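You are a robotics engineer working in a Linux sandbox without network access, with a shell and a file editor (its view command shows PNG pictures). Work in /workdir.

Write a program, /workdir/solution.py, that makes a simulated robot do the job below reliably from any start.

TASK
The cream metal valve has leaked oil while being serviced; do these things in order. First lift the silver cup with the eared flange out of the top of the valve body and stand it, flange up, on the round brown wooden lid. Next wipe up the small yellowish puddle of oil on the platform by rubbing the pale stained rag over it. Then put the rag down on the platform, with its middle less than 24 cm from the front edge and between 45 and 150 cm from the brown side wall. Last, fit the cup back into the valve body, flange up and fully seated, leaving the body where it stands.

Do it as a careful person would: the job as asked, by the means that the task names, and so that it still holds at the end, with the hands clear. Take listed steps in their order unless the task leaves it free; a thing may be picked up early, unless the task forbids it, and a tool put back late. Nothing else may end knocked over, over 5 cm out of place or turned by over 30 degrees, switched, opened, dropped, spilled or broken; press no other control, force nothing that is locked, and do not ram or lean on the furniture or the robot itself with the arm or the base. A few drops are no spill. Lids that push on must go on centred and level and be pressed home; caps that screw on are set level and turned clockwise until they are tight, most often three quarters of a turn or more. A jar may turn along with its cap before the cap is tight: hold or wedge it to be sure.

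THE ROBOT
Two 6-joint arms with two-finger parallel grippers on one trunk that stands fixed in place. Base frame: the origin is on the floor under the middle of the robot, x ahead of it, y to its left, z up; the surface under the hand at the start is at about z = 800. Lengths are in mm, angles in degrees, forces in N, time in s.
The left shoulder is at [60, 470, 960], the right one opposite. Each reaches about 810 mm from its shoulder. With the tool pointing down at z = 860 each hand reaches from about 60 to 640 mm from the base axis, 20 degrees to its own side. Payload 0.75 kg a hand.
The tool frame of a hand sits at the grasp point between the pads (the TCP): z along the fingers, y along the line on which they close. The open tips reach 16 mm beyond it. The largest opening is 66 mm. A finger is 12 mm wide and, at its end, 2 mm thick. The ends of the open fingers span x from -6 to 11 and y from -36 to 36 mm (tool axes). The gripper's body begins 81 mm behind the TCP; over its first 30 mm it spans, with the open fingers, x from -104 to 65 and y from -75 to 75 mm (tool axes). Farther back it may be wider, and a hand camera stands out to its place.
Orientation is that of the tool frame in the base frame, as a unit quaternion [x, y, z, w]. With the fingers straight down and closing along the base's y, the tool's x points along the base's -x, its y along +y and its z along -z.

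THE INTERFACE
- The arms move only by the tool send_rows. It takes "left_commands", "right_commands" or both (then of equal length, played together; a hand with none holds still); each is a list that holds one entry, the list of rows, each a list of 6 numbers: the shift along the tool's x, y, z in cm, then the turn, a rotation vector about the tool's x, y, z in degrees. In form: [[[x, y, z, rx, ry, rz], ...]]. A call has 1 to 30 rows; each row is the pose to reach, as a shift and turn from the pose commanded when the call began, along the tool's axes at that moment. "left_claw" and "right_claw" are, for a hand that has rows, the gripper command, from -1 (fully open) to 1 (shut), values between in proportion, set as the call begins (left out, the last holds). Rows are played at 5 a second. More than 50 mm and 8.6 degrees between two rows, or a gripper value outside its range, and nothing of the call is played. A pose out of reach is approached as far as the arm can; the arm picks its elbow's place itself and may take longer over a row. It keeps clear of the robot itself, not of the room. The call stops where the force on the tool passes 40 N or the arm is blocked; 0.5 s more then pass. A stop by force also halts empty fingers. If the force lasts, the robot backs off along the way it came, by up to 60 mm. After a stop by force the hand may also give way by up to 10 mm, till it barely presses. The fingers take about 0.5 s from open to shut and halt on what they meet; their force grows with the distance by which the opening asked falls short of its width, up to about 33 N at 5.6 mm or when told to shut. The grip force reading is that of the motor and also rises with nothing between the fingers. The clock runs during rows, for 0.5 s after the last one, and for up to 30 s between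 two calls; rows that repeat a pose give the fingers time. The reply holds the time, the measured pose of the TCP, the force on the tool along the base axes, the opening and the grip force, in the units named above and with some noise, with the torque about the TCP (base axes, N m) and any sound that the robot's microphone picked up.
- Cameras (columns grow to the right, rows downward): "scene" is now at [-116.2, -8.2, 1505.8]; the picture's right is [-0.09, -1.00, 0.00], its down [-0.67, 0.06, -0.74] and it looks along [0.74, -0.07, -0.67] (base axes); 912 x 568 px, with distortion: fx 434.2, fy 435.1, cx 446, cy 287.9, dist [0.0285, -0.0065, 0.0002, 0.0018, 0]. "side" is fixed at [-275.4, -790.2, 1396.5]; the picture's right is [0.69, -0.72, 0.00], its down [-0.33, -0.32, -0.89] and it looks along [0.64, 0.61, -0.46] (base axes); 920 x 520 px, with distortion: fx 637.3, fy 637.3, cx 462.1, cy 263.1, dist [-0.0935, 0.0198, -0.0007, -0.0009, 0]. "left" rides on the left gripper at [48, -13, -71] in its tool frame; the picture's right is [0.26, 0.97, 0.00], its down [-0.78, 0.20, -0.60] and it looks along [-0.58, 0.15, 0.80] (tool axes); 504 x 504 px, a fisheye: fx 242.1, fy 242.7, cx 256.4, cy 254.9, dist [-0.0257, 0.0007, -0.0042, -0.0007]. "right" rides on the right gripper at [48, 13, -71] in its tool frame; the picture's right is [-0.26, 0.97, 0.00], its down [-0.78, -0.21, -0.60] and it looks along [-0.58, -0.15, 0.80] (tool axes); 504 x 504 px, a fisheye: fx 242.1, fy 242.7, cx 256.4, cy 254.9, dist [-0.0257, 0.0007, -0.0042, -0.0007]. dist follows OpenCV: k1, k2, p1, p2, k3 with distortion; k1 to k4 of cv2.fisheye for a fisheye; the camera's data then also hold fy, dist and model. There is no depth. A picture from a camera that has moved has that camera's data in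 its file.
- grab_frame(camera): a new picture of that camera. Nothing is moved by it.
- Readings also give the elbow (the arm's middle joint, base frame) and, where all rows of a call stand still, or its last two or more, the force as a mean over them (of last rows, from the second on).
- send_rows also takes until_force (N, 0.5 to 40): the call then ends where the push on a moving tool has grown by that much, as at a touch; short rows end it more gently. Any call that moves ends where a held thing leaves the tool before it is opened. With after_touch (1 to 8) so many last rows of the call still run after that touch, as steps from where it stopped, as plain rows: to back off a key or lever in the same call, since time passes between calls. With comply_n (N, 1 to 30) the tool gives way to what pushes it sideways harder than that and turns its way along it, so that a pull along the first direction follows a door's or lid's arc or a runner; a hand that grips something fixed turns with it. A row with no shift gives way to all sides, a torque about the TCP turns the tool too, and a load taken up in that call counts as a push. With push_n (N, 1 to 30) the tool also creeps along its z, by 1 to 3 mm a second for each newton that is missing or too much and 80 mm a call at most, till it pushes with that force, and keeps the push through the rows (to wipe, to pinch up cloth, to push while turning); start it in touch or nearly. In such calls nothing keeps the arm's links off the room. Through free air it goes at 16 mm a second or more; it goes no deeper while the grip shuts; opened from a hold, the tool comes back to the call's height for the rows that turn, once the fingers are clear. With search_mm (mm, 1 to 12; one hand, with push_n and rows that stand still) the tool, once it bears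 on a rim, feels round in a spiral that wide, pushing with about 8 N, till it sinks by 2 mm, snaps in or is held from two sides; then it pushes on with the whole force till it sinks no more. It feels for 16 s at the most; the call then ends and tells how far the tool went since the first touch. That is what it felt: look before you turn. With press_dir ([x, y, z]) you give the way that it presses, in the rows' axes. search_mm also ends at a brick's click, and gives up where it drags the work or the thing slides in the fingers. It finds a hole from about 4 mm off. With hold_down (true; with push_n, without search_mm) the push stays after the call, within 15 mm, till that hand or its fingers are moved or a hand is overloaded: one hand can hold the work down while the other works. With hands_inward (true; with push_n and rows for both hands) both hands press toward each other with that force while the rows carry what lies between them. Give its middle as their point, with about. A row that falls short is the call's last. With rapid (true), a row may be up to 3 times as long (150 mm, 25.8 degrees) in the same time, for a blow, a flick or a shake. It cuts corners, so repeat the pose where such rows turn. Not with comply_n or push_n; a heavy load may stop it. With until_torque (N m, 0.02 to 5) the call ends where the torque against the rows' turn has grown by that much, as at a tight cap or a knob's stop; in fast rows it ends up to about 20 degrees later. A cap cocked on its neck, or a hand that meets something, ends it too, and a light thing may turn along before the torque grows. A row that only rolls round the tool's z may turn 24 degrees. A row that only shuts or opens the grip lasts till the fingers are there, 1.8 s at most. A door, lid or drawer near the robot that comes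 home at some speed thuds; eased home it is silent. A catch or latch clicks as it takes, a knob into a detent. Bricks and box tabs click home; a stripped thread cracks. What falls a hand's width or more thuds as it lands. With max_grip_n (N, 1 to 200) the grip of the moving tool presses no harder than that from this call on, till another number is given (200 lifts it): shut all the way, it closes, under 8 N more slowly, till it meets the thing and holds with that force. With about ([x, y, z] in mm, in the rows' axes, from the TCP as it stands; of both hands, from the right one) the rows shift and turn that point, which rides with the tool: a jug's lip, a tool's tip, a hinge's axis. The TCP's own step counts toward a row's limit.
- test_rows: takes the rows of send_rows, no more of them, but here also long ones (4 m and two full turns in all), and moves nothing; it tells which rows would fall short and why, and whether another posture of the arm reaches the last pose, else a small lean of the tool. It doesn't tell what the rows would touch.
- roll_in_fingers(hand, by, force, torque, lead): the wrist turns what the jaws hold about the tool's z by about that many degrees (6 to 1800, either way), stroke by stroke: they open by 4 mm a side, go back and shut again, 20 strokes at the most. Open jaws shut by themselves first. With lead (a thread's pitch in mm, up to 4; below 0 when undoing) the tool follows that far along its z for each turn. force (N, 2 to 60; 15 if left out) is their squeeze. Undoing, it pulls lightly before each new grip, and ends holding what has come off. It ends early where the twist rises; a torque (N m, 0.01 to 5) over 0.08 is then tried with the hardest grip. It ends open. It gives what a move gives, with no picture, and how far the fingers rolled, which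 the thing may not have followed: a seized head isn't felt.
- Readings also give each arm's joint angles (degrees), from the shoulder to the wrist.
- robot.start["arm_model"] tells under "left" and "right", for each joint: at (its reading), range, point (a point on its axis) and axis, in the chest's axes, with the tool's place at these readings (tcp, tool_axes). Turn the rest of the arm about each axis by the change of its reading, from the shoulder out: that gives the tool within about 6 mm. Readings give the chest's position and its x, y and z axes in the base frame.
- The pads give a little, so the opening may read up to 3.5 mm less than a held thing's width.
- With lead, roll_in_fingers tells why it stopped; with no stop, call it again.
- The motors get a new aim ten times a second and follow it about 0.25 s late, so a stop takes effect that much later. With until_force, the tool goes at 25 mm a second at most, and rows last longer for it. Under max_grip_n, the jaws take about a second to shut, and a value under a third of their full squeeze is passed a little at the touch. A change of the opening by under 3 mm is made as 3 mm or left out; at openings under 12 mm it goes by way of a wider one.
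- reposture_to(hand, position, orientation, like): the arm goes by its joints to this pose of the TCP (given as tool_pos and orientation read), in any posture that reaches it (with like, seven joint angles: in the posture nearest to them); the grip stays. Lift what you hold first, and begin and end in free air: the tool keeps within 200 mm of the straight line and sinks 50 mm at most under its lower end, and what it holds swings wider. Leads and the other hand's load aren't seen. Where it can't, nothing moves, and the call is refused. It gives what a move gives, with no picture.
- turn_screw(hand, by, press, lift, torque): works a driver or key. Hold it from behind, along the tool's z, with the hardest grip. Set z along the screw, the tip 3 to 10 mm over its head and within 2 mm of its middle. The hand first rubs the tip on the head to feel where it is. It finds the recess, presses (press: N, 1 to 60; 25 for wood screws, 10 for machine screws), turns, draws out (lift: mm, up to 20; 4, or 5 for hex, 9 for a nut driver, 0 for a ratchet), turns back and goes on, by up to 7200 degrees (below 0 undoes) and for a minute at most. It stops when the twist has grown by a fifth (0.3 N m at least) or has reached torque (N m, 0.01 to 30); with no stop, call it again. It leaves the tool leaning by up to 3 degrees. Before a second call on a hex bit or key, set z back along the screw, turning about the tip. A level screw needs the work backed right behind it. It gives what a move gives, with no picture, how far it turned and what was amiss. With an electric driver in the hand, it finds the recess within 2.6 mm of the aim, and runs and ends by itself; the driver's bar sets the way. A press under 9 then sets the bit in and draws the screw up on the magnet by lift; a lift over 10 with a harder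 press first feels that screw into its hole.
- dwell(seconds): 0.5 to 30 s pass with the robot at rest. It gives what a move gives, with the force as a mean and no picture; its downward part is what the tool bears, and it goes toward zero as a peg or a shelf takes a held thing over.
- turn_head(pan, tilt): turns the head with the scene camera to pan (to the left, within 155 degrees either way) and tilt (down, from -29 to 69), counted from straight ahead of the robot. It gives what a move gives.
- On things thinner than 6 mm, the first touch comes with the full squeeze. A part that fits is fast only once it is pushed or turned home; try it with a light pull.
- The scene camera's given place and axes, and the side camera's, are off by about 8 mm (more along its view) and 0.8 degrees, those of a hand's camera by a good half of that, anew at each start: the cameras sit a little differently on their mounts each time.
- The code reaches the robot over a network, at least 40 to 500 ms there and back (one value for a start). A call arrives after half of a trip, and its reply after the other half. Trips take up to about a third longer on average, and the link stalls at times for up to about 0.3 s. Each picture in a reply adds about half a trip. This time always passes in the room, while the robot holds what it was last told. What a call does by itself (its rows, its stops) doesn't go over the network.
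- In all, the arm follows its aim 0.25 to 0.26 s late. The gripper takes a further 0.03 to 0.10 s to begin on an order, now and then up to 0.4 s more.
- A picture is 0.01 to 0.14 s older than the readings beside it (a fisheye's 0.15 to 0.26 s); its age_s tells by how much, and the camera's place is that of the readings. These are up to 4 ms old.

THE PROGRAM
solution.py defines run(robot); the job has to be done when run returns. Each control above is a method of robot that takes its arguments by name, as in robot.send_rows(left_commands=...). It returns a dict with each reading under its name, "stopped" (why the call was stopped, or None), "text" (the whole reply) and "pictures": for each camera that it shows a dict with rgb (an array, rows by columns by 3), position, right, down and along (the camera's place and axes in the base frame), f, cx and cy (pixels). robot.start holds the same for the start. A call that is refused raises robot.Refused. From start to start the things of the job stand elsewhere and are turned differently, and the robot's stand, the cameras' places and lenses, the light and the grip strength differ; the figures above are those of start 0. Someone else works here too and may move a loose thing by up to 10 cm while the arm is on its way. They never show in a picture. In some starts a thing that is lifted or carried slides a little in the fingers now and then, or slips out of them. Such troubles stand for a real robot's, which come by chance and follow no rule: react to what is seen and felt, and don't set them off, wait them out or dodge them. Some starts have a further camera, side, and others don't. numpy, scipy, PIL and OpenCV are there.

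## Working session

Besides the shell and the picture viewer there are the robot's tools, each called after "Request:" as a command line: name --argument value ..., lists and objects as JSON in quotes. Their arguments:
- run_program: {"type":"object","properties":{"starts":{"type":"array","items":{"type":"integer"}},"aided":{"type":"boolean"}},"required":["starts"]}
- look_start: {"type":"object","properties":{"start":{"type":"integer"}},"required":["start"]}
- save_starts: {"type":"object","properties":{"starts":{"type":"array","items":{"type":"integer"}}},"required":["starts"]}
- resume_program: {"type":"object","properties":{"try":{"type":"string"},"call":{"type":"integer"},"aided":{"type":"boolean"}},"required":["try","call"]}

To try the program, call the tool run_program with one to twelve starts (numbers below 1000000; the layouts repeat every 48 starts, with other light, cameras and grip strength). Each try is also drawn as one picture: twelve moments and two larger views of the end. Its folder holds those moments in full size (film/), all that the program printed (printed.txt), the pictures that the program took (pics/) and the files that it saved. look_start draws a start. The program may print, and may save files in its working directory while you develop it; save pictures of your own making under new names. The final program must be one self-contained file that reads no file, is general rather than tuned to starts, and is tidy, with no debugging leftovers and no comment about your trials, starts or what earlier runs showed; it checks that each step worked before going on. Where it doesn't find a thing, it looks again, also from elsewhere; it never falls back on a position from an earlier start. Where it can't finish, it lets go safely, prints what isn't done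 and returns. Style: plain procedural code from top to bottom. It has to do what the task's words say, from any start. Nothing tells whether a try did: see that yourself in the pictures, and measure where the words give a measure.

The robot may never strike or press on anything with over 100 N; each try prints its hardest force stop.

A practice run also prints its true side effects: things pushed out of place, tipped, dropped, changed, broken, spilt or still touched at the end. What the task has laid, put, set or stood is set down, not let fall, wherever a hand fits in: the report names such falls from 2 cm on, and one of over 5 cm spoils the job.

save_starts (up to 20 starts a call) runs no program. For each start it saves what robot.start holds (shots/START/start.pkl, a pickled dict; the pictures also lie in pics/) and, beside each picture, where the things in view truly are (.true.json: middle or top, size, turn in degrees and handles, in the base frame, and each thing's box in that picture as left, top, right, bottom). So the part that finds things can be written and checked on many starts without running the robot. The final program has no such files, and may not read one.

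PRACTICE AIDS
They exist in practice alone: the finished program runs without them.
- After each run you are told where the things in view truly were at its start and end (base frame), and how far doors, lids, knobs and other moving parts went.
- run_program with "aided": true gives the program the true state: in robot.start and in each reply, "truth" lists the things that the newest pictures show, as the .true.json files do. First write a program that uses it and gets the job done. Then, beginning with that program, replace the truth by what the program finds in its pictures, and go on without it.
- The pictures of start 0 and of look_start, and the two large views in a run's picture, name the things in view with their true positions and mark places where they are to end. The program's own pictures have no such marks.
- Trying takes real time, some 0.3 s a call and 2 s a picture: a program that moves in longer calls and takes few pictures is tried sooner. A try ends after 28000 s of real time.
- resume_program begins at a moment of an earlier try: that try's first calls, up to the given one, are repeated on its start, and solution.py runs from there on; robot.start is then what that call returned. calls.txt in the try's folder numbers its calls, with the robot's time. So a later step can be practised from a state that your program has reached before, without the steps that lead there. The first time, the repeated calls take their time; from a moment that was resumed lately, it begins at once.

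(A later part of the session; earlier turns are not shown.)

```bash
cd /workdir/dev; cat p5_find.py p6_look.py
```

```text
# ---------------------------------------------------------------- finding things in one picture

def box_around(place, half):
    return place[0] - half, place[0] + half, place[1] - half, place[1] + half


def tints(picture, z, box):
    """Top views of how red, how yellow and how bright things are beside the grey platform, and the usable cells."""
    platform, free = top_view(picture, picture["rgb"], PLATFORM_Z, (260, 500, -500, 560))
    flat, usable = top_view(picture, picture["rgb"], z, box)
    grey = np.median(platform[free], axis=0) if free.any() else np.full(3, 120.0)
    red, green, blue = np.moveaxis(ndimage.gaussian_filter(flat, (1.5, 1.5, 0)) / np.maximum(grey, 1.0), -1, 0)
    return (red - green) / np.maximum(green, 0.3), 2 * green - red - blue, green, ndimage.binary_erosion(usable, iterations=2)


def disc_sum(image, radius):
    span = np.arange(-int(radius / CELL), int(radius / CELL) + 1) * CELL
    disc = (np.hypot(*np.meshgrid(span, span)) <= radius).astype(np.float32)
    return cv2.filter2D(image.astype(np.float32), -1, disc * CELL ** 2, borderType=cv2.BORDER_CONSTANT)


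def find_lid(picture, box=WORK_AREA):
    """The middle of the lid's top: a disc that is red-brown wherever it shows, with grey around it."""
    box = np.add(box, [-70, 70, -70, 70])
    redness, _, brightness, free = tints(picture, PLATFORM_Z + LID_HEIGHT - 6.0, box)
    brown = np.clip((redness - 0.16) / 0.03, 0, 1) * ((brightness < 1.2) & free)
    inside, around = disc_sum(brown, LID_RADIUS), disc_sum(brown, LID_RADIUS + 15)
    seen, seen_around = disc_sum(free, LID_RADIUS), disc_sum(free, LID_RADIUS + 15)
    wrong = seen - inside + around - inside
    best = np.unravel_index(np.argmax(inside - wrong), inside.shape)
    if inside[best] < 3500 or wrong[best] > 0.3 * inside[best] or (seen_around - seen)[best] < 1800:
        return None
    return np.array([*cell_place(box, best), PLATFORM_Z + LID_HEIGHT])


def find_puddle(picture, box=WORK_AREA):
    """The middle of the puddle: a small patch that is yellower than all around it."""
    _, yellowness, _, free = tints(picture, PLATFORM_Z, box)
    sums = [disc_sum(np.clip(yellowness, 0, 0.25) * free, radius) for radius in (35, 55, 75)]
    areas = [disc_sum(free, radius) for radius in (55, 75)]
    contrast = sums[0] / (np.pi * 35 ** 2) - (sums[2] - sums[1]) / (areas[1] - areas[0] + 100)
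    best = np.unravel_index(np.argmax(contrast), contrast.shape)
    return np.array([*cell_place(box, best), PLATFORM_Z]) if contrast[best] > 0.06 else None


def find_oil(picture, puddle):
    """The places near the puddle that show oil."""
    box = box_around(puddle, 90)
    redness, yellowness, brightness, free = tints(picture, PLATFORM_Z, box)
    if not free.any():
        return np.zeros((0, 2))
    oil = free & (yellowness > np.percentile(yellowness[free], 30) + 0.085) & (redness < 0.04) & (brightness > 0.6)
    places = cell_place(box, np.argwhere(ndimage.binary_opening(oil)))
    return places[length(places - puddle[:2]) < 80]


def find_rag(picture, near=None):
    """The places that the rag covers. It is pinker than the platform, less red than wood and paler than the waste.

    Given a place near it, it may also be bunched up or partly hidden.
    """
    box, least_area, least_brightness = (WORK_AREA, 8000, 1.05) if near is None else (box_around(near, 240), 1200, 0.6)
    redness, yellowness, brightness, free = tints(picture, PLATFORM_Z + 10.0, box)
    wood = ndimage.binary_dilation(ndimage.binary_opening(redness > 0.19, iterations=4), iterations=8)
    pink = ndimage.gaussian_filter(redness - yellowness / np.maximum(brightness, 0.3), 2.0)
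    labels, count = ndimage.label(ndimage.binary_opening((pink > 0.1) & free & ~wood, iterations=5))
    patches = [labels == label for label in range(1, count + 1)]
    patches = [patch for patch in patches if least_area < patch.sum() * CELL ** 2 < 60000
               and np.percentile(brightness[patch], 75) > least_brightness]
    return cell_place(box, np.argwhere(max(patches, key=np.sum))) if patches else None


def find_front_edge(picture):
    """The x of the platform's front edge, where the grey top gives way to the dark below it."""
    box = (140, 340, -350, 350)
    _, _, brightness, free = tints(picture, PLATFORM_Z, box)
    rise = np.gradient(np.median(brightness, axis=1))
    return box[0] + CELL * np.argmax(rise) if free.mean() > 0.8 and rise.max() > 0.06 else None


def find_side_wall(picture):
    """The y of the brown wall's foot, where the grey of the platform turns brown."""
    box = (280, 520, 500, 1300)
    redness, _, brightness, free = tints(picture, PLATFORM_Z, box)
    brown = np.where(free & (brightness > 0.55), np.sign(redness - 0.045), 0.0).mean(axis=0)
    grey_so_far = np.cumsum(-brown)
    foot = np.argmax(grey_so_far)
    return box[2] + CELL * foot if min(grey_so_far[foot], grey_so_far[foot] - grey_so_far[-1]) > 20 else None


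def find_by_outline(picture, edges, rests, box, needed):
    """The best fit of a thing that lies within box in one of the given ways, each a height and rotations."""
    fits = [fit_outline([picture], edges, guess, [20, 20, 1, 2, 2, 10], (4, 3, 2, 2))
            for z, rotations in rests for guess in search_outline(picture, edges, rotations, z, box)]
    pose, share = max(fits, key=lambda fit: fit[1])
    log('  outline', edges.__name__, '%.2f' % share, pose[:3, 3], '%.0f' % yaw_of(pose))
    return pose if share > needed else None


def find_seated_cup(picture):
    cups = [make_pose([0, 0, PLATFORM_Z + BODY_HEIGHT], resting_body(yaw)) @ cup_in_body() for yaw in range(0, 360, 6)]
    return find_by_outline(picture, cup_edges, [(cups[0][2, 3], [cup[:3, :3] for cup in cups])], WORK_AREA, 0.5)


def find_cup(picture):
    """The cup wherever it is: in the body, on the lid or on the platform, upright or keeled over."""
    upright = [turn([0, 0, yaw]) for yaw in range(0, 360, 6)]
    seated = [rotation @ resting_body(0) @ cup_in_body()[:3, :3] for rotation in upright]
    keeled = [rotation @ turn(turn([0, 0, way]) @ [37, 0, 0]) for rotation in upright[::2] for way in range(0, 360, 30)]
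    rests = [(BODY_HEIGHT + cup_in_body()[2, 3], seated), (LID_HEIGHT + CUP_HEIGHT, upright), (CUP_HEIGHT, upright + keeled)]
    return find_by_outline(picture, cup_edges, [(PLATFORM_Z + z, rotations) for z, rotations in rests], WORK_AREA, 0.5)


def find_body(picture, body):
    """The empty body within a hand's width or so of where it stood."""
    rotations = [resting_body(yaw_of(body) + yaw) for yaw in range(-48, 49, 8)]
    return find_by_outline(picture, body_edges, [(body[2, 3], rotations)], box_around(body[:2, 3], 150), 0.55)


def sight_cup(picture, cup, span=0.0):
    """The cup's exact pose in a hand's picture, close to where it is expected or else within span of that."""
    loose = [20, 20, 20, 20, 20, 20]
    pose, share = best_fit(picture, cup_edges, scattered(cup, [12, 12, 8, 7, 7, 10]), loose)
    rotations = [turn([0, 0, yaw]) @ cup[:3, :3] for yaw in range(-30, 31, 6)]
    for rise in (0, -15, 15):
        if share < 0.7 and span:
            guess = search_outline(picture, cup_edges, rotations, cup[2, 3] + rise, box_around(cup[:2, 3], span))[0]
            pose, share = max((pose, share), best_fit(picture, cup_edges, scattered(guess, [8, 8, 8, 7, 7, 6]), loose),
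                              key=lambda fit: fit[1])
    log('  sight', '%.2f' % share, pose[:3, 3], difference(cup, pose))
    return pose if share > 0.58 else None


def sight_body(picture, body):
    """The empty body's exact pose in a hand's picture, if it stands close to where it is expected."""
    pose, share = best_fit(picture, body_edges, scattered(body, [20, 20, 0, 0, 0, 12]), [15, 15, 0.5, 0.5, 0.5, 6])
    socket = sample(picture["free"], project(picture, apply(pose, ring(23.0, 0.0, 36)[0])), order=0).mean()
    log('  body', '%.2f seen %.2f' % (share, socket), pose[:3, 3], difference(body, pose))
    return make_pose(pose[:3, 3], resting_body(yaw_of(pose))) if share > 0.55 and socket > 0.3 else None


# ---------------------------------------------------------------- getting about and looking around

def leaning(bot, hand, position, roll=0.0, lean=0.0):
    """The tool pointing down and outward from its shoulder by lean; without roll the camera is on the near side."""
    way = np.asarray(position) - shoulder(bot, hand)
    outward = turn([0, 0, np.degrees(np.arctan2(way[1], way[0]))])
    return make_pose(position, outward @ turn([0, -lean, 0]) @ turn([0, 0, roll]) @ turn([0, 180, 0]))


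def over(bot, hand, pose, z):
    """The pose lifted to at least z, and drawn toward the shoulder as far as the arm needs for that."""
    pose = shifted(pose, UP * max(0.0, z - pose[2, 3]))
    inward = unit((shoulder(bot, hand) - pose[:3, 3]) * [1, 1, 0])
    for distance in range(0, 200, 10):
        if posture(bot, hand, shifted(pose, distance * inward))[1] > 0:
            return shifted(pose, distance * inward)
    return pose


def travel(bot, hand, goal):
    """Go up, across and down to goal. Returns why it was stopped, or None."""
    for pose in (over(bot, hand, tool_pose(bot, hand), TRAVEL_Z), over(bot, hand, goal, TRAVEL_Z), goal):
        if length(difference(tool_pose(bot, hand), pose)) > 8.0:
            stopped = move(bot, hand, pose, rest=0)
            if stopped:
                log('  STOPPED', stopped)
                return stopped
    return None


def park(bot, hand):
    travel(bot, hand, leaning(bot, hand, PARKING[hand]))


def view_from_above(bot, hand, place, distance=90.0, roll=0.0, least_lean=0.0):
    """Hold a hand's camera over a place, clear of everything on the platform, and take a picture."""
    for lean in np.arange(least_lean, 41.0, 5.0):
        pose = leaning(bot, hand, place, roll, lean) @ make_pose([-25.0, 0.0, -distance])
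        pose[2, 3] = max(pose[2, 3], TRAVEL_Z)
        if posture(bot, hand, pose)[1] > 4:
            break
    else:
        pose = over(bot, hand, leaning(bot, hand, place, roll, 25.0) @ make_pose([-25.0, 0.0, -distance]), TRAVEL_Z)
    travel(bot, hand, pose)
    return look(bot, hand)


def search(bot, name, finder, pan=0.0):
    """Look for a thing with the head, then with the head turned, then with the hands' cameras."""
    for hand in HANDS:
        park(bot, hand)
    for aside, tilt in ((0, 52), (20, 44), (-20, 60)):
        bot["read"] = bot["robot"].turn_head(pan=pan + aside, tilt=tilt)
        found = finder(look(bot, "scene"))
        if found is not None:
            return found
    for hand, x, y in (("left", 400, 50), ("left", 400, 300), ("left", 400, 600), ("right", 400, -150), ("right", 520, -280)):
        found = finder(view_from_above(bot, hand, np.array([x, y, PLATFORM_Z]), 260.0))
        park(bot, hand)
        if found is not None:
            return found
    raise Trouble(name + " is nowhere to be seen")


def calibrate_cameras(bot):
    for hand in HANDS:
        for place in (PARKING[hand], np.add(PARKING[hand], [80, 0, -60]) * [1, 0.6, 1]):
            travel(bot, hand, leaning(bot, hand, place))
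            pictures = []
            for opening in (25.0, MAX_OPENING):
                set_opening(bot, hand, opening)
                pictures.append(look(bot, hand))
            share = calibrate_camera(bot, hand, pictures)
            log('camera', hand, '%.2f' % share, difference(np.eye(4), bot['mount'][hand]))
            if share > 0.7:
                break
        park(bot, hand)


def solve_biases(bot, sightings, cup):
    """Set the joints' biases so that all sightings of the seated cup agree. Returns it and the largest miss."""
    def misses(values):
        pose, bias = nudged(cup, values[12:]), dict(zip(HANDS, values[:12].reshape(2, 6)))
        seen = [difference(pose, forward(bot, hand, motors + bias[hand])[0] @ local) / [0.6, 0.6, 0.8, 0.5, 0.5, 0.4]
                for hand, motors, local in sightings]
        return np.r_[np.ravel(seen), values / ([1.5, 1, 1, 3.5, 2.5, 3.5] * 2 + [15, 15, 0.5, 0.4, 0.4, 2])]
    result = optimize.least_squares(misses, np.zeros(18), loss="soft_l1", f_scale=2.0)
    bot["bias"] = dict(zip(HANDS, result.x[:12].reshape(2, 6)))
    return nudged(cup, result.x[12:]), np.abs(result.fun[:-18]).max()


def calibrate_arms(bot):
    """Look at the seated cup from several sides with both hands to learn where they truly are. Returns the cup."""
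    for _ in range(4):
        bot["bias"], bot["drift"] = {hand: np.zeros(6) for hand in HANDS}, np.zeros(3)
        seen = search(bot, "the cup in the valve body", find_seated_cup)
        body = seen @ np.linalg.inv(cup_in_body())
        cup = seen = make_pose([*body[:2, 3], PLATFORM_Z + BODY_HEIGHT], resting_body(yaw_of(body))) @ cup_in_body()
        sightings, miss = [], 0.0
        for hand in reversed(HANDS):
            for roll, lean in ((0, 0), (-70, 10), (70, 20), (140, 25)):
                picture = view_from_above(bot, hand, cup[:3, 3], roll=roll, least_lean=lean)
                pose = sight_cup(picture, cup, span=70.0)
                if pose is not None:
                    sightings.append((hand, picture["motors"], np.linalg.inv(picture["tool"]) @ pose))
                    cup, miss = solve_biases(bot, sightings, seen)
            if hand == "right":
                park(bot, hand)
        log('bias', len(sightings), 'miss %.1f' % miss, bot['bias'], cup[:3, 3], 'drift', difference(seen, cup))
        if miss < 6.0 and all(sum(sighting[0] == hand for sighting in sightings) >= 2 for hand in HANDS):
            bot["drift"] = (cup[:3, 3] - seen[:3, 3]) * [1, 1, 0]
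            return cup
    raise Trouble("the hands' views of the cup don't agree")
```

```bash
cd /workdir/dev; cat p7_cup.py
```

```text
# ---------------------------------------------------------------- the cup

def reach_margin(bot, tool, axis):
    """By how many degrees the left arm stays within its ranges at this pose and on the way out of it."""
    return min(posture(bot, "left", shifted(tool, height * axis))[1] for height in (0.0, 50.0))


def clearance(tool, things):
    """How far the half-open gripper stays from the platform, the valve body and the lid."""
    corners = [(x, y, z) for xs, half, z in (((-2, 9), 17, 16), ((-18, 18), 36, -30), ((30, 70), 35, -60), ((-104, 0, 65), 75, -81))
               for x in xs for y in (-half, 0, half)]
    points = apply(tool, corners)
    gaps = [points[:, 2] - PLATFORM_Z]
    for top, radius in ((things["body"][:3, 3] + 5 * UP, 62.0), (things["lid"], LID_RADIUS)):
        gaps.append(np.maximum(length(points[:, :2] - top[:2]) - radius, points[:, 2] - top[2]))
    return np.min(gaps)


def choose_grip(bot, things, cup):
    """The most comfortable pinch that reaches the cup, and if possible the valve body's seat as well."""
    seat = things["body"] @ cup_in_body()
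    choices = []
    for rank, (bearing, depth) in enumerate(CUP_GRIPS):
        for flipped in (False, True):
            for lean in (0, 10, -10, 20, 30):
                grip = grip_on_cup(bearing, depth, -lean if flipped else lean, flipped)
                margin, gap = reach_margin(bot, cup @ grip, cup[:3, 2]), clearance(cup @ grip, things)
                if margin > 2 and gap > 5:
                    seat_margin = np.clip(reach_margin(bot, seat @ grip, seat[:3, 2]), -10, 20)
                    roll = abs(posture(bot, "left", cup @ grip)[0][3])
                    choices.append((min(margin, 20) + seat_margin + min(gap, 20) - 0.3 * abs(lean) - 0.1 * roll - rank, grip))
    if not choices:
        raise Trouble("the cup is out of reach")
    return max(choices, key=lambda choice: choice[0])[1]


def reachable_spin(bot, goal, held):
    """The held cup's goal, turned about its own axis no further than the arm needs."""
    for needed in (12, 2):
        for spin in sorted(range(-180, 180, 10), key=abs):
            spun = goal @ make_pose(rotation=turn([0, 0, spin]))
            if reach_margin(bot, spun @ np.linalg.inv(held), goal[:3, 2]) > needed:
                return spun
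    raise Trouble("the cup's place is out of reach")


def look_at_held_cup(bot, held):
    """The cup's pose in the tool frame, or None if it is gone, and the picture of what shows around it."""
    picture = look(bot, "left")
    if picture["opening"] < 3.0:
        log('  CUP GONE')
        return None, picture
    tool = picture["tool"]
    for spread in ([2, 2, 2, 5, 5, 5], [5, 5, 5, 15, 15, 15], [10, 10, 10, 35, 35, 25]):
        cup, share = best_fit(picture, cup_edges, scattered(tool @ held, spread, tool[:3, 3]), [20] * 6)
        if share > 0.62:
            break
    log('  held', '%.2f' % share, picture['opening'], cup[:3, 3], difference(tool @ held, cup))
    if share > 0.5:
        held = np.linalg.inv(tool) @ cup
    return held, without_cup(picture, tool @ held)


def press(bot, hand, direction, force):
    """Let the hand creep along a direction of the base frame until it bears on something, for 15 mm or so at most."""
    start = tool_pose(bot, hand)
    way = [float(value) for value in start[:3, :3].T @ direction]
    gone = 0.0
    for count in range(4):
        bot["read"] = bot["robot"].send_rows(**{hand + "_commands": [[[0.0] * 6] * 5]}, push_n=force, press_dir=way)
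        before, gone = gone, difference(start, tool_pose(bot, hand))[:3] @ direction
        if count > 0 and gone - before < 0.6 or gone > 15.0:
            break


def pick_cup(bot, things, cup):
    """Pinch the cup and lift it along its axis. Returns its pose in the tool frame, or None if that failed."""
    grip = choose_grip(bot, things, cup)
    log('pick', decode(grip, int((grip[:3, 1] @ grip[:3, 3]) < 0)), posture(bot, 'left', cup @ grip))
    set_opening(bot, "left", CUP_OPENING)
    if travel(bot, "left", shifted(cup @ grip, 50 * cup[:3, 2])):
        return None
    for height, allowed in ((50.0, 25.0), (26.0, 6.0), (0.0, 5.0)):
        settle(bot, "left", shifted(cup @ grip, height * cup[:3, 2]), tolerance=1.0 + 0.04 * height, speed=40)
        expected, cup = cup, sight_cup(look(bot, "left"), cup)
        if cup is None or length(cup[:3, 3] - expected[:3, 3]) > allowed:
            move(bot, "left", shifted(expected @ grip, 50 * expected[:3, 2]), 60)
            return None
    settle(bot, "left", cup @ grip, tolerance=0.8, speed=40)
    if set_opening(bot, "left", 0.0) < 3.0:
        set_opening(bot, "left", CUP_OPENING)
        return None
    move(bot, "left", shifted(tool_pose(bot, "left"), 25 * cup[:3, 2]), 25)
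    return look_at_held_cup(bot, np.linalg.inv(grip))[0]


def lower_cup(bot, goal, held, gap):
    """Bring the held cup from gap above goal down along its axis until it bears. Returns its pose in the tool frame."""
    axis = goal[:3, 2]
    for _ in range(4):
        settle(bot, "left", shifted(goal, gap * axis) @ np.linalg.inv(held), tolerance=0.8, speed=40)
        before, held = held, look_at_held_cup(bot, held)[0]
        if held is None:
            return None
        if length(apply(held, -CUP_HEIGHT * UP) - apply(before, -CUP_HEIGHT * UP)) < 1.0:
            break
    move(bot, "left", goal @ np.linalg.inv(held), 12)
    log('  lowered', state(bot, 'left'), difference(goal, tool_pose(bot, 'left') @ held))
    press(bot, "left", -axis, 3.0)
    log('  pressed', state(bot, 'left'), difference(goal, tool_pose(bot, 'left') @ held))
    return look_at_held_cup(bot, held)[0]


def release_cup(bot, held):
    """Let go, back off along the cup's axis and look. Returns the cup's pose, or None, and the picture."""
    cup = tool_pose(bot, "left") @ held
    set_opening(bot, "left", CUP_OPENING)
    move(bot, "left", shifted(cup @ np.linalg.inv(held), 45 * cup[:3, 2]), 40)
    picture = look(bot, "left")
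    return sight_cup(picture, cup), picture


def locate_cup(bot):
    """Find the cup anew, first from afar and then from close by."""
    travel(bot, "left", over(bot, "left", tool_pose(bot, "left"), TRAVEL_Z))
    set_opening(bot, "left", MAX_OPENING)
    for roll in (0, 90, -90):
        cup = search(bot, "the cup", find_cup)
        cup = sight_cup(view_from_above(bot, "left", cup[:3, 3], roll=roll), cup, span=120.0)
        if cup is not None:
            return cup
    raise Trouble("the cup can't be made out from close by")


def locate_lid(bot, held=None):
    """Find the lid from afar, and with an empty hand from close by as well."""
    lid = search(bot, "the wooden lid", find_lid)
    close = find_lid(view_from_above(bot, "left", lid, 170.0), box_around(lid, 130)) if held is None else None
    log('lid', lid, close)
    return lid if close is None else close


def locate_body(bot, body):
    """Find the empty valve body's exact pose with the empty left hand."""
    for roll in (0, 90, -90, 140):
        pose = sight_body(view_from_above(bot, "left", body[:3, 3], 125.0, roll), body)
        if pose is not None:
            return pose
        body = search(bot, "the valve body", lambda picture: find_body(picture, body))
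    raise Trouble("the valve body can't be made out from close by")


def stands_on_lid(cup, lid):
    return (lid is not None and length(cup[:2, 3] - lid[:2]) < 25.0 and abs(cup[2, 3] - lid[2] - CUP_HEIGHT) < 10.0
            and angle_between(cup[:3, 2], UP) < 8.0)


def carry_to_lid(bot, things, held):
    """Take the held cup over the lid, make sure that the lid is there, and lower the cup onto it."""
    for _ in range(5):
        lid = things["lid"]
        tool = tool_pose(bot, "left")
        swing = yaw_of(leaning(bot, "left", lid)) - yaw_of(leaning(bot, "left", tool[:3, 3]))
        goal = reachable_spin(bot, make_pose(lid + CUP_HEIGHT * UP, turn([0, 0, yaw_of(tool @ held) + swing])), held)
        travel(bot, "left", shifted(goal, 70 * UP) @ np.linalg.inv(held))
        held, picture = look_at_held_cup(bot, held)
        if held is None:
            return None
        seen = find_lid(picture, box_around(lid, 130))
        log('  lid seen', lid, seen)
        if seen is not None and length(seen - lid) < 10.0:
            return lower_cup(bot, goal, held, 12.0)
        things["lid"] = locate_lid(bot, held) if seen is None else seen
    raise Trouble("the lid can't be made out under the cup")


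def stand_cup_on_lid(bot, things, cup):
    """Returns the cup's pose on the lid."""
    for _ in range(6):
        held = pick_cup(bot, things, cup)
        held = None if held is None else carry_to_lid(bot, things, held)
        cup, picture = (None, None) if held is None else release_cup(bot, held)
        if cup is None:
            cup = locate_cup(bot)
            picture = look(bot, "left")
        lid = find_lid(without_cup(picture, cup), box_around(things["lid"], 130))
        log('  on lid?', cup[:3, 3], lid)
        if stands_on_lid(cup, things["lid"] if lid is None else lid):
            return cup
    raise Trouble("the cup doesn't stay on the lid")


def seat_error(cup, body):
    """How far the cup's spigot is beside the socket's axis and above its seat, and how far the cup is cocked."""
    spigot = apply(np.linalg.inv(body) @ cup, -CUP_HEIGHT * UP)
    return length(spigot[:2]), spigot[2] + SEAT_DEPTH, angle_between(cup[:3, 2], body[:3, 2])


def carry_to_body(bot, things, held):
    """Take the held cup over the body and lower it into the socket, or back onto the lid if the body has gone."""
    for aside in ((0, 0), (0, 0), (2, 0), (-2, 0), (0, 2), (0, -2)):
        body = things["body"]
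        goal = reachable_spin(bot, body @ cup_in_body(), held)
        hover = over(bot, "left", shifted(goal, 70 * body[:3, 2]) @ np.linalg.inv(held), 0.0)
        travel(bot, "left", hover)
        held, picture = look_at_held_cup(bot, held)
        if held is None:
            return None
        body = sight_body(picture, body)
        if body is None:
            break
        things["body"] = body
        held = lower_cup(bot, reachable_spin(bot, body @ make_pose([*aside, 0]) @ cup_in_body(), held), held, 15.0)
        if held is None:
            return None
        beside, above, _ = seat_error(tool_pose(bot, "left") @ held, body)
        log('  seat held', np.array(seat_error(tool_pose(bot, "left") @ held, body)))
        if beside < 8.0 and above < 5.0:
            return held
        move(bot, "left", shifted(tool_pose(bot, "left"), 25 * body[:3, 2]), 25)
    return carry_to_lid(bot, things, held)


def seat_cup(bot, things, cup):
    for _ in range(6):
        set_opening(bot, "left", MAX_OPENING)
        if seat_error(cup, things["body"])[0] > 40.0:
            things["body"] = locate_body(bot, things["body"])
        held = pick_cup(bot, things, cup)
        held = None if held is None else carry_to_body(bot, things, held)
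        cup = None if held is None else release_cup(bot, held)[0]
        if cup is None:
            cup = locate_cup(bot)
        beside, above, cocked = seat_error(cup, things["body"])
        log('seated?', np.array([beside, above, cocked]))
        if beside < 15.0 and abs(above) < 4.5 and cocked < 5.0:
            return
    raise Trouble("the cup doesn't go home in the body")
```

```bash
cd /workdir/dev; cat p8_rag.py p9_job.py dbg.py nowipe.py mk lib.py ed.py
```

```text
# ---------------------------------------------------------------- the rag

def on_platform(bot, place, yaw, least_lean=0.0):
    """The right tool with its fingertips level on the platform, leaning along yaw as far as the arm needs."""
    for lean in np.arange(least_lean, 41.0, 5.0):
        rotation = turn([0, 0, yaw]) @ turn([0, 180 - lean, 0])
        pose = make_pose([*place[:2], PLATFORM_Z] - rotation @ TIP, rotation)
        if min(posture(bot, "right", shifted(pose, height * UP))[1] for height in (0, 60)) > 8:
            return pose
    return None


def holds_rag(bot):
    return 1.0 < bot["read"]["right_opening"] < 40.0


def pick_rag(bot, near=None):
    """Pinch up the rag's middle. near is where it was let go, once it has been handled."""
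    for attempt in range(5):
        set_opening(bot, "right", MAX_OPENING)
        places = search(bot, "the rag", lambda picture: find_rag(picture, near))
        middle = places[np.argmin(length(places - places.mean(axis=0)))]
        outward = yaw_of(leaning(bot, "right", [*middle, 0.0])) - 180.0
        poses = [on_platform(bot, middle, outward + yaw) for yaw in (-40 + 20 * attempt, -20, 0)]
        pose = next((pose for pose in poses if pose is not None), None)
        if pose is None:
            raise Trouble("the rag is out of reach")
        travel(bot, "right", shifted(pose, 70 * UP))
        seen = find_rag(look(bot, "right"), middle)
        log('rag', middle, len(places) * 4, None if seen is None else (seen.mean(axis=0), len(seen) * 4))
        if seen is None or length(seen.mean(axis=0) - middle) > 50.0:
            continue
        settle(bot, "right", shifted(pose, 6 * UP), tolerance=3.0, tries=2)
        press(bot, "right", -UP, 2.0)
        log('  pinch', state(bot, 'right'), apply(tool_pose(bot, 'right'), TIP))
        set_opening(bot, "right", 0.0)
        move(bot, "right", shifted(pose, 60 * UP), 80)
        log('  lifted', state(bot, 'right'))
        if holds_rag(bot):
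            return
        near = middle
    raise Trouble("the rag can't be pinched up")


def strokes(oil, body, along):
    """A zigzag over the oil with strokes along one axis, each there and back, that keeps off the valve body."""
    low, high = oil.min(axis=0) - 8.0, oil.max(axis=0) + 8.0
    ends = [low[along] - 14.0, high[along] + 14.0, low[along] - 14.0]
    lanes = np.linspace(low[1 - along], high[1 - along], int((high - low)[1 - along] / 13.0) + 2)
    corners = np.array([(lane, end) if along else (end, lane) for lane in lanes for end in ends])
    places = np.vstack([np.linspace(start, end, int(length(end - start) / 16.0) + 2)[1:]
                        for start, end in zip(corners, corners[1:])])
    away = places - body[:2, 3]
    return body[:2, 3] + unit(away) * np.maximum(length(away), 85.0)[:, None]


def rub(bot, things, oil, along):
    """Rub the held rag over the oil with a steady push, the wrist leaning away from the valve body."""
    places = strokes(oil, things["body"], along)
    toward = things["body"][:2, 3] - oil.mean(axis=0)
    pose = on_platform(bot, places[0], np.clip(np.degrees(np.arctan2(toward[1], toward[0])), 30, 120), 15.0)
    if pose is None:
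        raise Trouble("the oil is out of reach")
    move(bot, "right", make_pose([*pose[:2, 3], max(tool_pose(bot, "right")[2, 3], pose[2, 3] + 25)], pose[:3, :3]))
    move(bot, "right", shifted(pose, 8 * UP), 80)
    press(bot, "right", -UP, 7.0)
    for index in range(0, len(places), 27):
        if not holds_rag(bot):
            return
        tool = tool_pose(bot, "right")
        path = [joint_angles(bot, "right")]
        for place in places[index:index + 27]:
            path.append(solve_joints(bot, "right", shifted(pose, [*(place - places[0]), tool[2, 3] - pose[2, 3]]), path[-1]))
        follow(bot, "right", path[1:], rest=0, push_n=7.0, press_dir=[float(value) for value in -tool[2, :3]])
        log('  rub', state(bot, 'right'), apply(tool_pose(bot, 'right'), TIP))


def lay_rag(bot, place):
    """Bring the held rag down onto the platform."""
    pose = on_platform(bot, place, yaw_of(tool_pose(bot, "right")) - 180.0)
    move(bot, "right", over(bot, "right", tool_pose(bot, "right"), PLATFORM_Z + 110), rest=0)
    move(bot, "right", shifted(pose, 100 * UP), rest=0)
    move(bot, "right", shifted(pose, 8 * UP), 100)


def release_rag(bot):
    set_opening(bot, "right", MAX_OPENING)
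    move(bot, "right", shifted(tool_pose(bot, "right"), 70 * UP), 60)


def survey_oil(bot, puddle):
    return find_oil(view_from_above(bot, "right", puddle, 200.0), puddle)


def wipe_up_oil(bot, things, spot):
    """Wipe, lay the rag down at spot and look, until no oil shows. Returns whether none does, and where the rag is."""
    puddle, near = things["puddle"], None
    oil = survey_oil(bot, puddle)
    log('puddle', puddle, len(oil) * 4, oil.mean(axis=0))
    if len(oil) * CELL ** 2 < 2500:
        oil = ring(45.0, 0.0, 12, centre=puddle[:2])[0][:, :2]
    for _ in range(5):
        body = search(bot, "the valve body", lambda picture: find_body(picture, things["body"]))
        if length(difference(body, things["body"])[:2]) > 12.0:
            things["body"] = body
        pick_rag(bot, near)
        move(bot, "right", over(bot, "right", tool_pose(bot, "right"), PLATFORM_Z + 150), rest=0)
        for along in (1, 0):
            if holds_rag(bot):
                rub(bot, things, oil, along)
        if holds_rag(bot):
            lay_rag(bot, spot)
        near, kept = tool_pose(bot, "right")[:2, 3], holds_rag(bot)
        release_rag(bot)
        if kept:
            oil = survey_oil(bot, puddle)
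            log('oil left', len(oil) * 4)
        if len(oil) == 0:
            break
    return len(oil) == 0, near


def leave_rag(bot, things, spot, near):
    """See to it that the rag's middle lies well within the strip that is meant for it."""
    for _ in range(4):
        near = search(bot, "the rag", lambda picture: find_rag(picture, near)).mean(axis=0)
        log('rag lies', near, near[0] - things["edge"], things["wall"] - near[1])
        if 60.0 < near[0] - things["edge"] < 200.0 and 520.0 < things["wall"] - near[1] < 1430.0:
            return
        pick_rag(bot, near)
        lay_rag(bot, spot)
        release_rag(bot)
        near = spot
    raise Trouble("the rag doesn't lie where it should")


# ---------------------------------------------------------------- the job

def let_go(bot, hand, things):
    """Set down what a hand still holds, on the freest part of the platform before it, and open the fingers."""
    if 1.0 < bot["read"][hand + "_opening"] < 22.0:
        taken = [things["body"][:2, 3], things["lid"][:2]]
        side = np.sign(PARKING[hand][1])
        spot = max(((x, side * y) for x in (330, 430) for y in range(150, 501, 50)),
                   key=lambda place: length(np.subtract(taken, place)).min())
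        tool = tool_pose(bot, hand)
        swing = yaw_of(leaning(bot, hand, [*spot, 0.0])) - yaw_of(leaning(bot, hand, tool[:3, 3]))
        height = CUP_HEIGHT + 10.0 if hand == "left" else 30.0
        travel(bot, hand, make_pose([*spot, PLATFORM_Z + height], turn([0, 0, swing]) @ tool[:3, :3]))
        press(bot, hand, -UP, 2.0)
        set_opening(bot, hand, CUP_OPENING if hand == "left" else MAX_OPENING)


def run(robot):
    bot, things = new_bot(robot), {}
    undone = ["standing the cup on the lid", "wiping up the oil", "putting the rag down", "fitting the cup back"]
    try:
        calibrate_cameras(bot)
        cup = calibrate_arms(bot)
        things["body"] = cup @ np.linalg.inv(cup_in_body())
        things["wall"] = search(bot, "the brown side wall", find_side_wall, pan=30.0)
        things["edge"] = search(bot, "the platform's front edge", find_front_edge)
        things["puddle"] = search(bot, "the puddle of oil", find_puddle)
        things["lid"] = locate_lid(bot)
        log('wall', things['wall'], things['edge'], things['puddle'])

        cup = stand_cup_on_lid(bot, things, cup)
        undone.remove("standing the cup on the lid")

        from_wall = np.clip(things["wall"] - things["puddle"][1] + 230.0, 600.0, 1350.0)
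        spot = np.array([things["edge"] + 135.0, things["wall"] - from_wall])
        clean, rag = wipe_up_oil(bot, things, spot)
        if clean:
            undone.remove("wiping up the oil")
        leave_rag(bot, things, spot, rag)
        undone.remove("putting the rag down")

        seat_cup(bot, things, cup)
        undone.remove("fitting the cup back")
    except (Trouble, robot.Refused) as trouble:
        print("Stopped:", trouble)
    for hand in HANDS:
        try:
            let_go(bot, hand, things)
            park(bot, hand)
        except robot.Refused as refusal:
            print("The", hand, "hand can't be taken away:", refusal)
    print("Not done: " + ", ".join(undone) + "." if undone else "All done.")

import pickle
np.set_printoptions(suppress=True, linewidth=200, precision=1)
SNAPS = []
def look(bot, camera, tag=''):
    if camera in HANDS:
        bot["read"] = bot["robot"].dwell(seconds=0.5)
    r = bot["robot"].grab_frame(camera=camera)
    shot = r["pictures"][camera]
    import sys
    tag = tag or '/'.join(sys._getframe(k).f_code.co_name for k in (1, 2))
    bot['truth'] = {t['name']: t for t in r.get('truth', [])}
    d = dict(camera=camera, shot=shot, tag=tag, truth=bot['truth'], bot={k: ({a: b for a, b in v.items() if a != 'pictures'} if k == 'read' else v) for k, v in bot.items() if k in ('read', 'arms', 'chest', 'slack', 'mount', 'bias', 'drift')})
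    pickle.dump(d, open('s%03d.pkl' % len(SNAPS), 'wb')); SNAPS.append(bot['read']['time'])
    return prepare(bot, camera, shot)
def truth(r, name):
    for t in r['truth']:
        if t['name'] == name: return t
def state(bot, hand):
    r = bot['read']
    return 'F%s op%.1f/%.0f %s' % (np.array(r.get(hand + '_mean force', r[hand + '_contact_force'])), r[hand + '_opening'], r[hand + '_finger_force'], r['stopped'] or '')
def log(*a):
    with open('log.txt', 'a') as f: print('%3d t%3.0f' % (len(SNAPS) - 1, SNAPS[-1] if SNAPS else 0), *a, file=f)
def decode(G, flip):
    R = G[:3, :3] @ (turn([0, 0, 180 * flip]) @ turn([0, 180, 0])).T
    a, tilt, lean = Rotation.from_matrix(R).as_euler('ZXY', degrees=True)
    x, r, z = turn([0, 0, -a]) @ apply(G, TIP)
    return np.array([wrap(a + 90), flip, lean, tilt, -z, r, x])
def wipe_up_oil(*a): return True, None
def leave_rag(bot, *a): park(bot, 'left')
#!/bin/bash
cd /workdir/dev; (cat p[0-9]_*.py; echo; cat dbg.py; echo "$2"; cat $1) > ../solution.py
import glob,pickle,json,types,time
exec(''.join(open(f).read() for f in sorted(glob.glob('/workdir/dev/p[0-9]_*.py'))))
from mont import mont,scat
np.set_printoptions(suppress=True,linewidth=200,precision=2)
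def L(run,n): return pickle.load(open(f'/workdir/runs/{run}/{n}.pkl','rb'))
def shot(s):
    d=pickle.load(open(f'/workdir/shots/{s}/start.pkl','rb')); T={}
    for f in glob.glob(f'/workdir/shots/{s}/pics/*.true.json'):
        for t in json.load(open(f))['things']: T[t['name']]=t
    return new_bot(types.SimpleNamespace(start=d)),d,T
def draw(p,edges,pose,size=400,pad=1.25,im=None,mask=True):
    pts,tg=edges(apply(np.linalg.inv(pose),p['pose'][:3,3]),p); sg=[1]*len(pts); uv=project(p,apply(pose,pts))
    c=(uv.max(0)+uv.min(0))/2; r=(uv.max(0)-uv.min(0)).max()/2*pad; s=size/(2*r)
    M=np.array([[s,0,size/2-s*c[0]],[0,s,size/2-s*c[1]]]); src=p['rgb'][:,:,::-1].copy()
    if mask: src[p['free']==0]=src[p['free']==0]//2+np.array([60,0,0],np.uint8)
    im=cv2.warpAffine(src,M,(size,size),flags=cv2.INTER_CUBIC)
    for u,g in zip(uv@M[:,:2].T+M[:,2],sg): cv2.circle(im,(int(round(u[0])),int(round(u[1]))),1,(0,0,255) if g else (0,255,0),-1)
    return im
def label(im,t): cv2.putText(im,t,(4,16),0,.5,(0,255,255),1); return im
def snaps(run,tag=None):
    out=[]
    for f in sorted(glob.glob(f'/workdir/runs/{run}/s[0-9]*.pkl')):
        d=pickle.load(open(f,'rb'))
        if tag is None or d['tag'].startswith(tag):
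            d['bot'].setdefault('drift',np.zeros(3)); p=prepare(d['bot'],d['camera'],d['shot']); p.update(tag=d['tag'],truth=d['truth'],bot=d['bot'],camera=d['camera'],n=int(f[-7:-4])); out.append(p)
    return out
def tcup(T):
    R=seated_rotation((T['flanged cup']['yaw']+wrap(T['valve body']['yaw']-12-T['flanged cup']['yaw'])/2)); return make_pose(np.array(T['valve body seat']['top'])+55.5*R[:,2],R)
def findcup(p,pose):
    x,y=pose[:2,3]
    c=[k for z in (-20,-10,0,10,20) for k in search_outline(p,cup_edges,[turn([0,0,a])@pose[:3,:3] for a in range(-10,11,5)],pose[2,3]+z,(x-30,x+30,y-30,y+30),1)]
    return max((fit_outline([p],cup_edges,k,[20,20,20,5,5,10],(10,6,4,3,2,2)) for k in c),key=lambda x:x[1])
def rect(p,pose,half=70,s=6,z=0):
    g=(np.arange(2*half*s)-half*s)/s; X,Y=np.meshgrid(g,-g)
    uv=project(p,apply(pose,np.stack([X,Y,z+0*X],-1))).astype(np.float32)
    im=cv2.remap(p['rgb'][:,:,::-1],uv,None,cv2.INTER_CUBIC)
    for a in range(-half,half,10):
        for b in range(-half,half,10): cv2.circle(im,(half*s+s*a,half*s-s*b),1 if a and b else 2,(0,0,255) if a and b else (255,0,0),-1)
    return im
def tbody(T,h=8):
    R=turn([0,0,T['valve body seat']['yaw']])@turn([7,0,0]); return make_pose(np.array(T['valve body seat']['top'])+h*R[:,2],R)
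def topim(p,box=(200,720,-560,460),z=800,cell=1.,grid=50):
    global CELL
    CELL=cell; f,fr=top_view(p,p['rgb'][:,:,::-1],z,box); CELL=2.; f[~fr]*=.3; im=np.ascontiguousarray(f[::-1,::-1].astype(np.uint8))
    if grid:
        for x in range(0,1000,grid):
            for y in range(-1000,1000,grid): cv2.circle(im,(int((box[3]-y)/cell),int((box[1]-x)/cell)),2 if x%100==0 and y%100==0 else 1,(0,0,255) if y else (255,0,0),-1)
    return im
def seated_rotation(yaw): return resting_body(yaw + 12) @ turn([0, 0, -12])
def log(*a): print(*a)
def rep(f,*pairs):
    s=open(f).read()
    for a,b in zip(pairs[::2],pairs[1::2]):
        assert s.count(a)==1,(f,a,s.count(a))
        s=s.replace(a,b)
    open(f,'w').write(s)
def fn(f,name,new):
    import re
    s=open(f).read(); a=s.index('def %s('%name); m=re.search(r'\n\n\n',s[a:]); b=a+m.end() if m else len(s)
    open(f,'w').write(s[:a]+(new.strip('\n')+'\n\n\n' if new else '')+s[b:])
```

```bash
cd /workdir/runs; ls; ls 015_start19 | head -20; cut -c1-220 015_start19/log.txt | head -90
```

```text
003_start0
004_start1
004_start3
004_start6
005_start22
005_start27
005_start7
006_start0
007_start0
008_start0
009_start0
010_start0
011_start0
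012_start0
013_start0
014_start0
015_start19
015_start2
015_start27
015_start8
calls.txt
film
film.png
log.txt
pics
printed.txt
s000.pkl
s001.pkl
s002.pkl
s003.pkl
s004.pkl
s005.pkl
s006.pkl
s007.pkl
s008.pkl
s009.pkl
s010.pkl
s011.pkl
s012.pkl
s013.pkl
  1 t 13 camera left 0.91 [ 2.   4.5  1.4 -0.6  0.5  0.1]
  3 t 24 camera right 0.93 [ 1.  -2.  -0.5 -0.   0.2 -0.1]
  4 t 26   outline cup_edges 0.87 [445.3 -65.4 932.5] 33
  5 t 33   sight 0.87 [443.6 -53.6 935.5] [-2.3 12.2  3.3  2.1  0.4 -5.2]
  6 t 40   sight 0.87 [443.2 -61.4 932.1] [-0.4 -0.1 -0.1  0.4 -0.2  0. ]
  7 t 50   sight 0.85 [441.6 -62.4 931.9] [-0.9 -1.  -0.3  0.3  0.  -0.1]
  8 t 57   sight 0.86 [443.2 -62.9 932.5] [-0.3 -0.2  0.4  0.2 -0.2 -0.3]
  9 t 76   sight 0.88 [444.2 -60.8 933.6] [ 1.3  2.2  1.5  0.7 -1.5 -0.6]
 10 t 83   sight 0.89 [441.3 -61.4 931.5] [ 0.1  0.2 -0.7  0.  -0.1  0.1]
 11 t 94   sight 0.92 [441.8 -61.8 932.2] [ 0.7 -0.5  0.  -0.2 -0.3 -0.1]
 12 t102   sight 0.89 [441.5 -61.1 932.4] [ 0.3  0.   0.2  0.  -0.3  0.1]
 12 t102 bias 8 miss 0.7 {'left': array([-0.4,  0. ,  0. ,  1.6,  0.4,  0.1]), 'right': array([ 0.5,  0.6, -0.6, -1.5,  1.6, -3.8])} [441.1 -60.7 932.2] drift [-4.8  5.1  0.  -0.1 -0.1 -1.3]
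 17 t126 lid [280. 262. 838.] [290. 268. 838.]
 17 t126 wall 768.0 202.0 [ 378. -252.  800.]
 17 t126 pick [ 90.    1.   -0.  -32.   18.5  32.8   0. ] (array([ 53.4,  37.8,  61.3,   3.7,  55.8, -95.5]), 32.19922464435686)
 18 t138   sight 0.85 [441.3 -60.3 932.2] [0.3 0.5 0.  0.6 0.4 0.3]
 19 t142   sight 0.73 [441.5 -60.6 932.2] [ 0.2 -0.3 -0.  -0.3 -0.2 -0.1]
 20 t153   sight 0.72 [442.4 -60.9 931.7] [ 0.8 -0.3 -0.5 -0.2  0.2 -0.1]
 21 t180   outline cup_edges 0.65 [418.6 -36.7 932.6] 36
 22 t192   sight 0.90 [416.4 -35.6 932.3] [-2.2  1.1 -0.3 -4.9 -5.1 -3.2]
 23 t194   on lid? [416.4 -35.6 932.3] None
 23 t194 pick [ 52.    1.  -10.  -32.   13.   32.8   1. ] (array([  47.5,   27.2,   86.1,   29.1,   32.7, -155.4]), 19.600603376705124)
 24 t210   sight 0.89 [417.6 -35.  932.1] [ 1.1  0.6 -0.2 -0.2  0.3  0.2]
 25 t215   sight 0.88 [417.7 -35.  932.2] [ 0.1  0.   0.   0.3 -0.1  0.2]
 26 t219   sight 0.85 [417.5 -34.9 932.3] [-0.1  0.1  0.1 -0.1  0.1 -0.1]
 27 t225   held 0.85 9.4 [414.1 -29.7 952.8] [ 0.3  1.5  2.4 -2.7 -0.6 -0.7]
 28 t233   held 0.87 9.4 [290.7 269.1 958.8] [ 0.2  0.2 -1.1  2.5 -0.9  1.1]
 28 t233   lid seen [290. 268. 838.] [292. 270. 838.]
 29 t244   held 0.84 9.4 [289.7 267.5 902.3] [-0.1 -0.   0.2  0.   0.1 -0. ]
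 29 t244   lowered F[ 2.5 -2.2  8.6] op9.4/33  [ 0.2 -0.3  0.7  0.2  0.1 -0.4]
 29 t244   pressed F[ 2.  -0.8  7.1] op9.4/33  [ 1.  -0.3  0.2  0.1 -0.1 -0.1]
 30 t252   held 0.86 9.4 [290.8 267.9 894.3] [-0.2  0.2  0.1 -0.7 -0.2  0.2]
 31 t258   sight 0.91 [290.6 266.9 894.4] [-0.2 -1.   0.1  0.3  0.2 -0.5]
 31 t258   on lid? [290.6 266.9 894.4] None
 32 t279   body 0.88 seen 1.00 [435.3 -52.6 884.9] [-1.8  4.  -0.1  0.3  0.3  2.5]
 32 t279 pick [ 90.    1.  -10.  -32.   18.5  32.8   1. ] (array([ 58.9, -19.2, 153. , -49.1,  28.5, -23.9]), 18.538402702377397)
 33 t292   sight 0.90 [290.3 268.7 893.2] [-0.3  1.8 -1.2  0.7 -0.2  0.5]
 34 t296   sight 0.89 [290.4 268.2 895.8] [ 0.  -0.5  2.6 -3.8 -7.3 -0.3]
 35 t302   sight 0.75 [281.4 272.6 895.7] [ -9.    4.4  -0.1 -17.3 -34.1  -0.2]
 36 t319   outline cup_edges 0.90 [319.9 242.9 893.9] 54
 37 t328   sight 0.91 [326.1 244.8 894.5] [ 6.2  1.9  0.6  0.2  0.  -1.4]
 37 t328 seated? [309.4 -72.    7.4]
 38 t335   body 0.88 seen 1.00 [435.1 -52.4 884.8] [-0.2  0.2 -0.1  0.3  0.2  0.1]
 38 t335 pick [129.    1.   10.  -32.   13.   32.8  -1. ] (array([ 58.4,  -9.7, 142.6, -48. ,  29.1,   6.1]), 19.1393593608378)
 39 t346   sight 0.89 [326.7 247.6 893.1] [ 0.6  2.8 -1.4  0.7 -0.2  0.5]
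 40 t350   sight 0.86 [327.1 247.6 893.1] [ 0.4  0.  -0.   0.1  0.   0. ]
 41 t355   sight 0.82 [327.2 247.6 893.5] [0.1 0.  0.4 0.  0.  0.2]
 42 t368   held 0.80 9.1 [327.4 249.7 918.8] [ 1.  -0.2 -1.7  0.1 -2.2  1.3]
 42 t368   STOPPED stopped in row 2 (left hand): the force on the tool passed its limit at 40 N (the readings are from after the stop); the commanded pose is now the measured one
 43 t376   held 0.82 9.0 [446.1 -63.  993.2] [-0.3 -0.2  0.  -0.4 -0.6  0. ]
 43 t376   body 0.91 seen 0.61 [435.  -52.  884.8] [-0.   0.4 -0.1  0.   0.  -0.1]
 44 t387   held 0.77 4.6 [437.5 -58.8 963. ] [ -4.2   0.4  15.4  -9.9 -27.4  -3.3]
 45 t402   held 0.78 4.4 [416.4 -19.2 945.3] [-0.2 -0.2  0.3 -4.1  0.6  0.2]
 46 t417   held 0.75 5.0 [409.9 -12.7 938.7] [ 0.4  0.1  5.5 -6.  -6.1  0.2]
 47 t435   CUP GONE
 48 t446   outline cup_edges 0.47 [ 563.1 -234.3  856. ] -89
 49 t453   outline cup_edges 0.44 [470.4 -81.9 855.9] -125
 50 t462   outline cup_edges 0.45 [ 578.2 -304.8  855.9] -55
 51 t472   outline cup_edges 0.53 [458.4 -89.3 855.9] 30
 52 t488   sight 0.46 [472.6 -85.5 838.1] [ 14.3   3.8 -17.8   4.3   2.7  -2.2]
 53 t499   outline cup_edges 0.46 [ 587.8 -308.2  855.9] -55
 54 t506   outline cup_edges 0.44 [475.9 -76.4 855.9] -116
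 55 t514   outline cup_edges 0.45 [ 578.2 -304.4  855.9] -55
 56 t524   outline cup_edges 0.52 [457.8 -89.4 855.9] 29
 57 t543   sight 0.53 [460.7 -82.7 850.4] [  2.9   6.8  -5.5  16.9  22.4 -11.1]
 58 t556   outline cup_edges 0.46 [ 587.7 -308.5  855.9] -55
 59 t564   outline cup_edges 0.44 [476.5 -75.8 856. ] -115
 60 t572   outline cup_edges 0.49 [428.2 -17.1 856. ] 114
 61 t583   outline cup_edges 0.53 [458.4 -89.4 855.9] 30
 62 t603   sight 0.40 [455.9 -76.5 834.1] [ -2.6  12.9 -21.8  -0.9   1.7  -9.9]
```

```bash
cd /workdir/runs; head -5 015_start19/calls.txt | cut -c1-300; grep -n -i "stop" 015_start19/calls.txt | cut -c1-300 | head -20
```

```text
1 6.2 s send_rows
2 7.7 s send_rows
3 9.0 s dwell
4 9.2 s grab_frame
5 11.5 s send_rows
```

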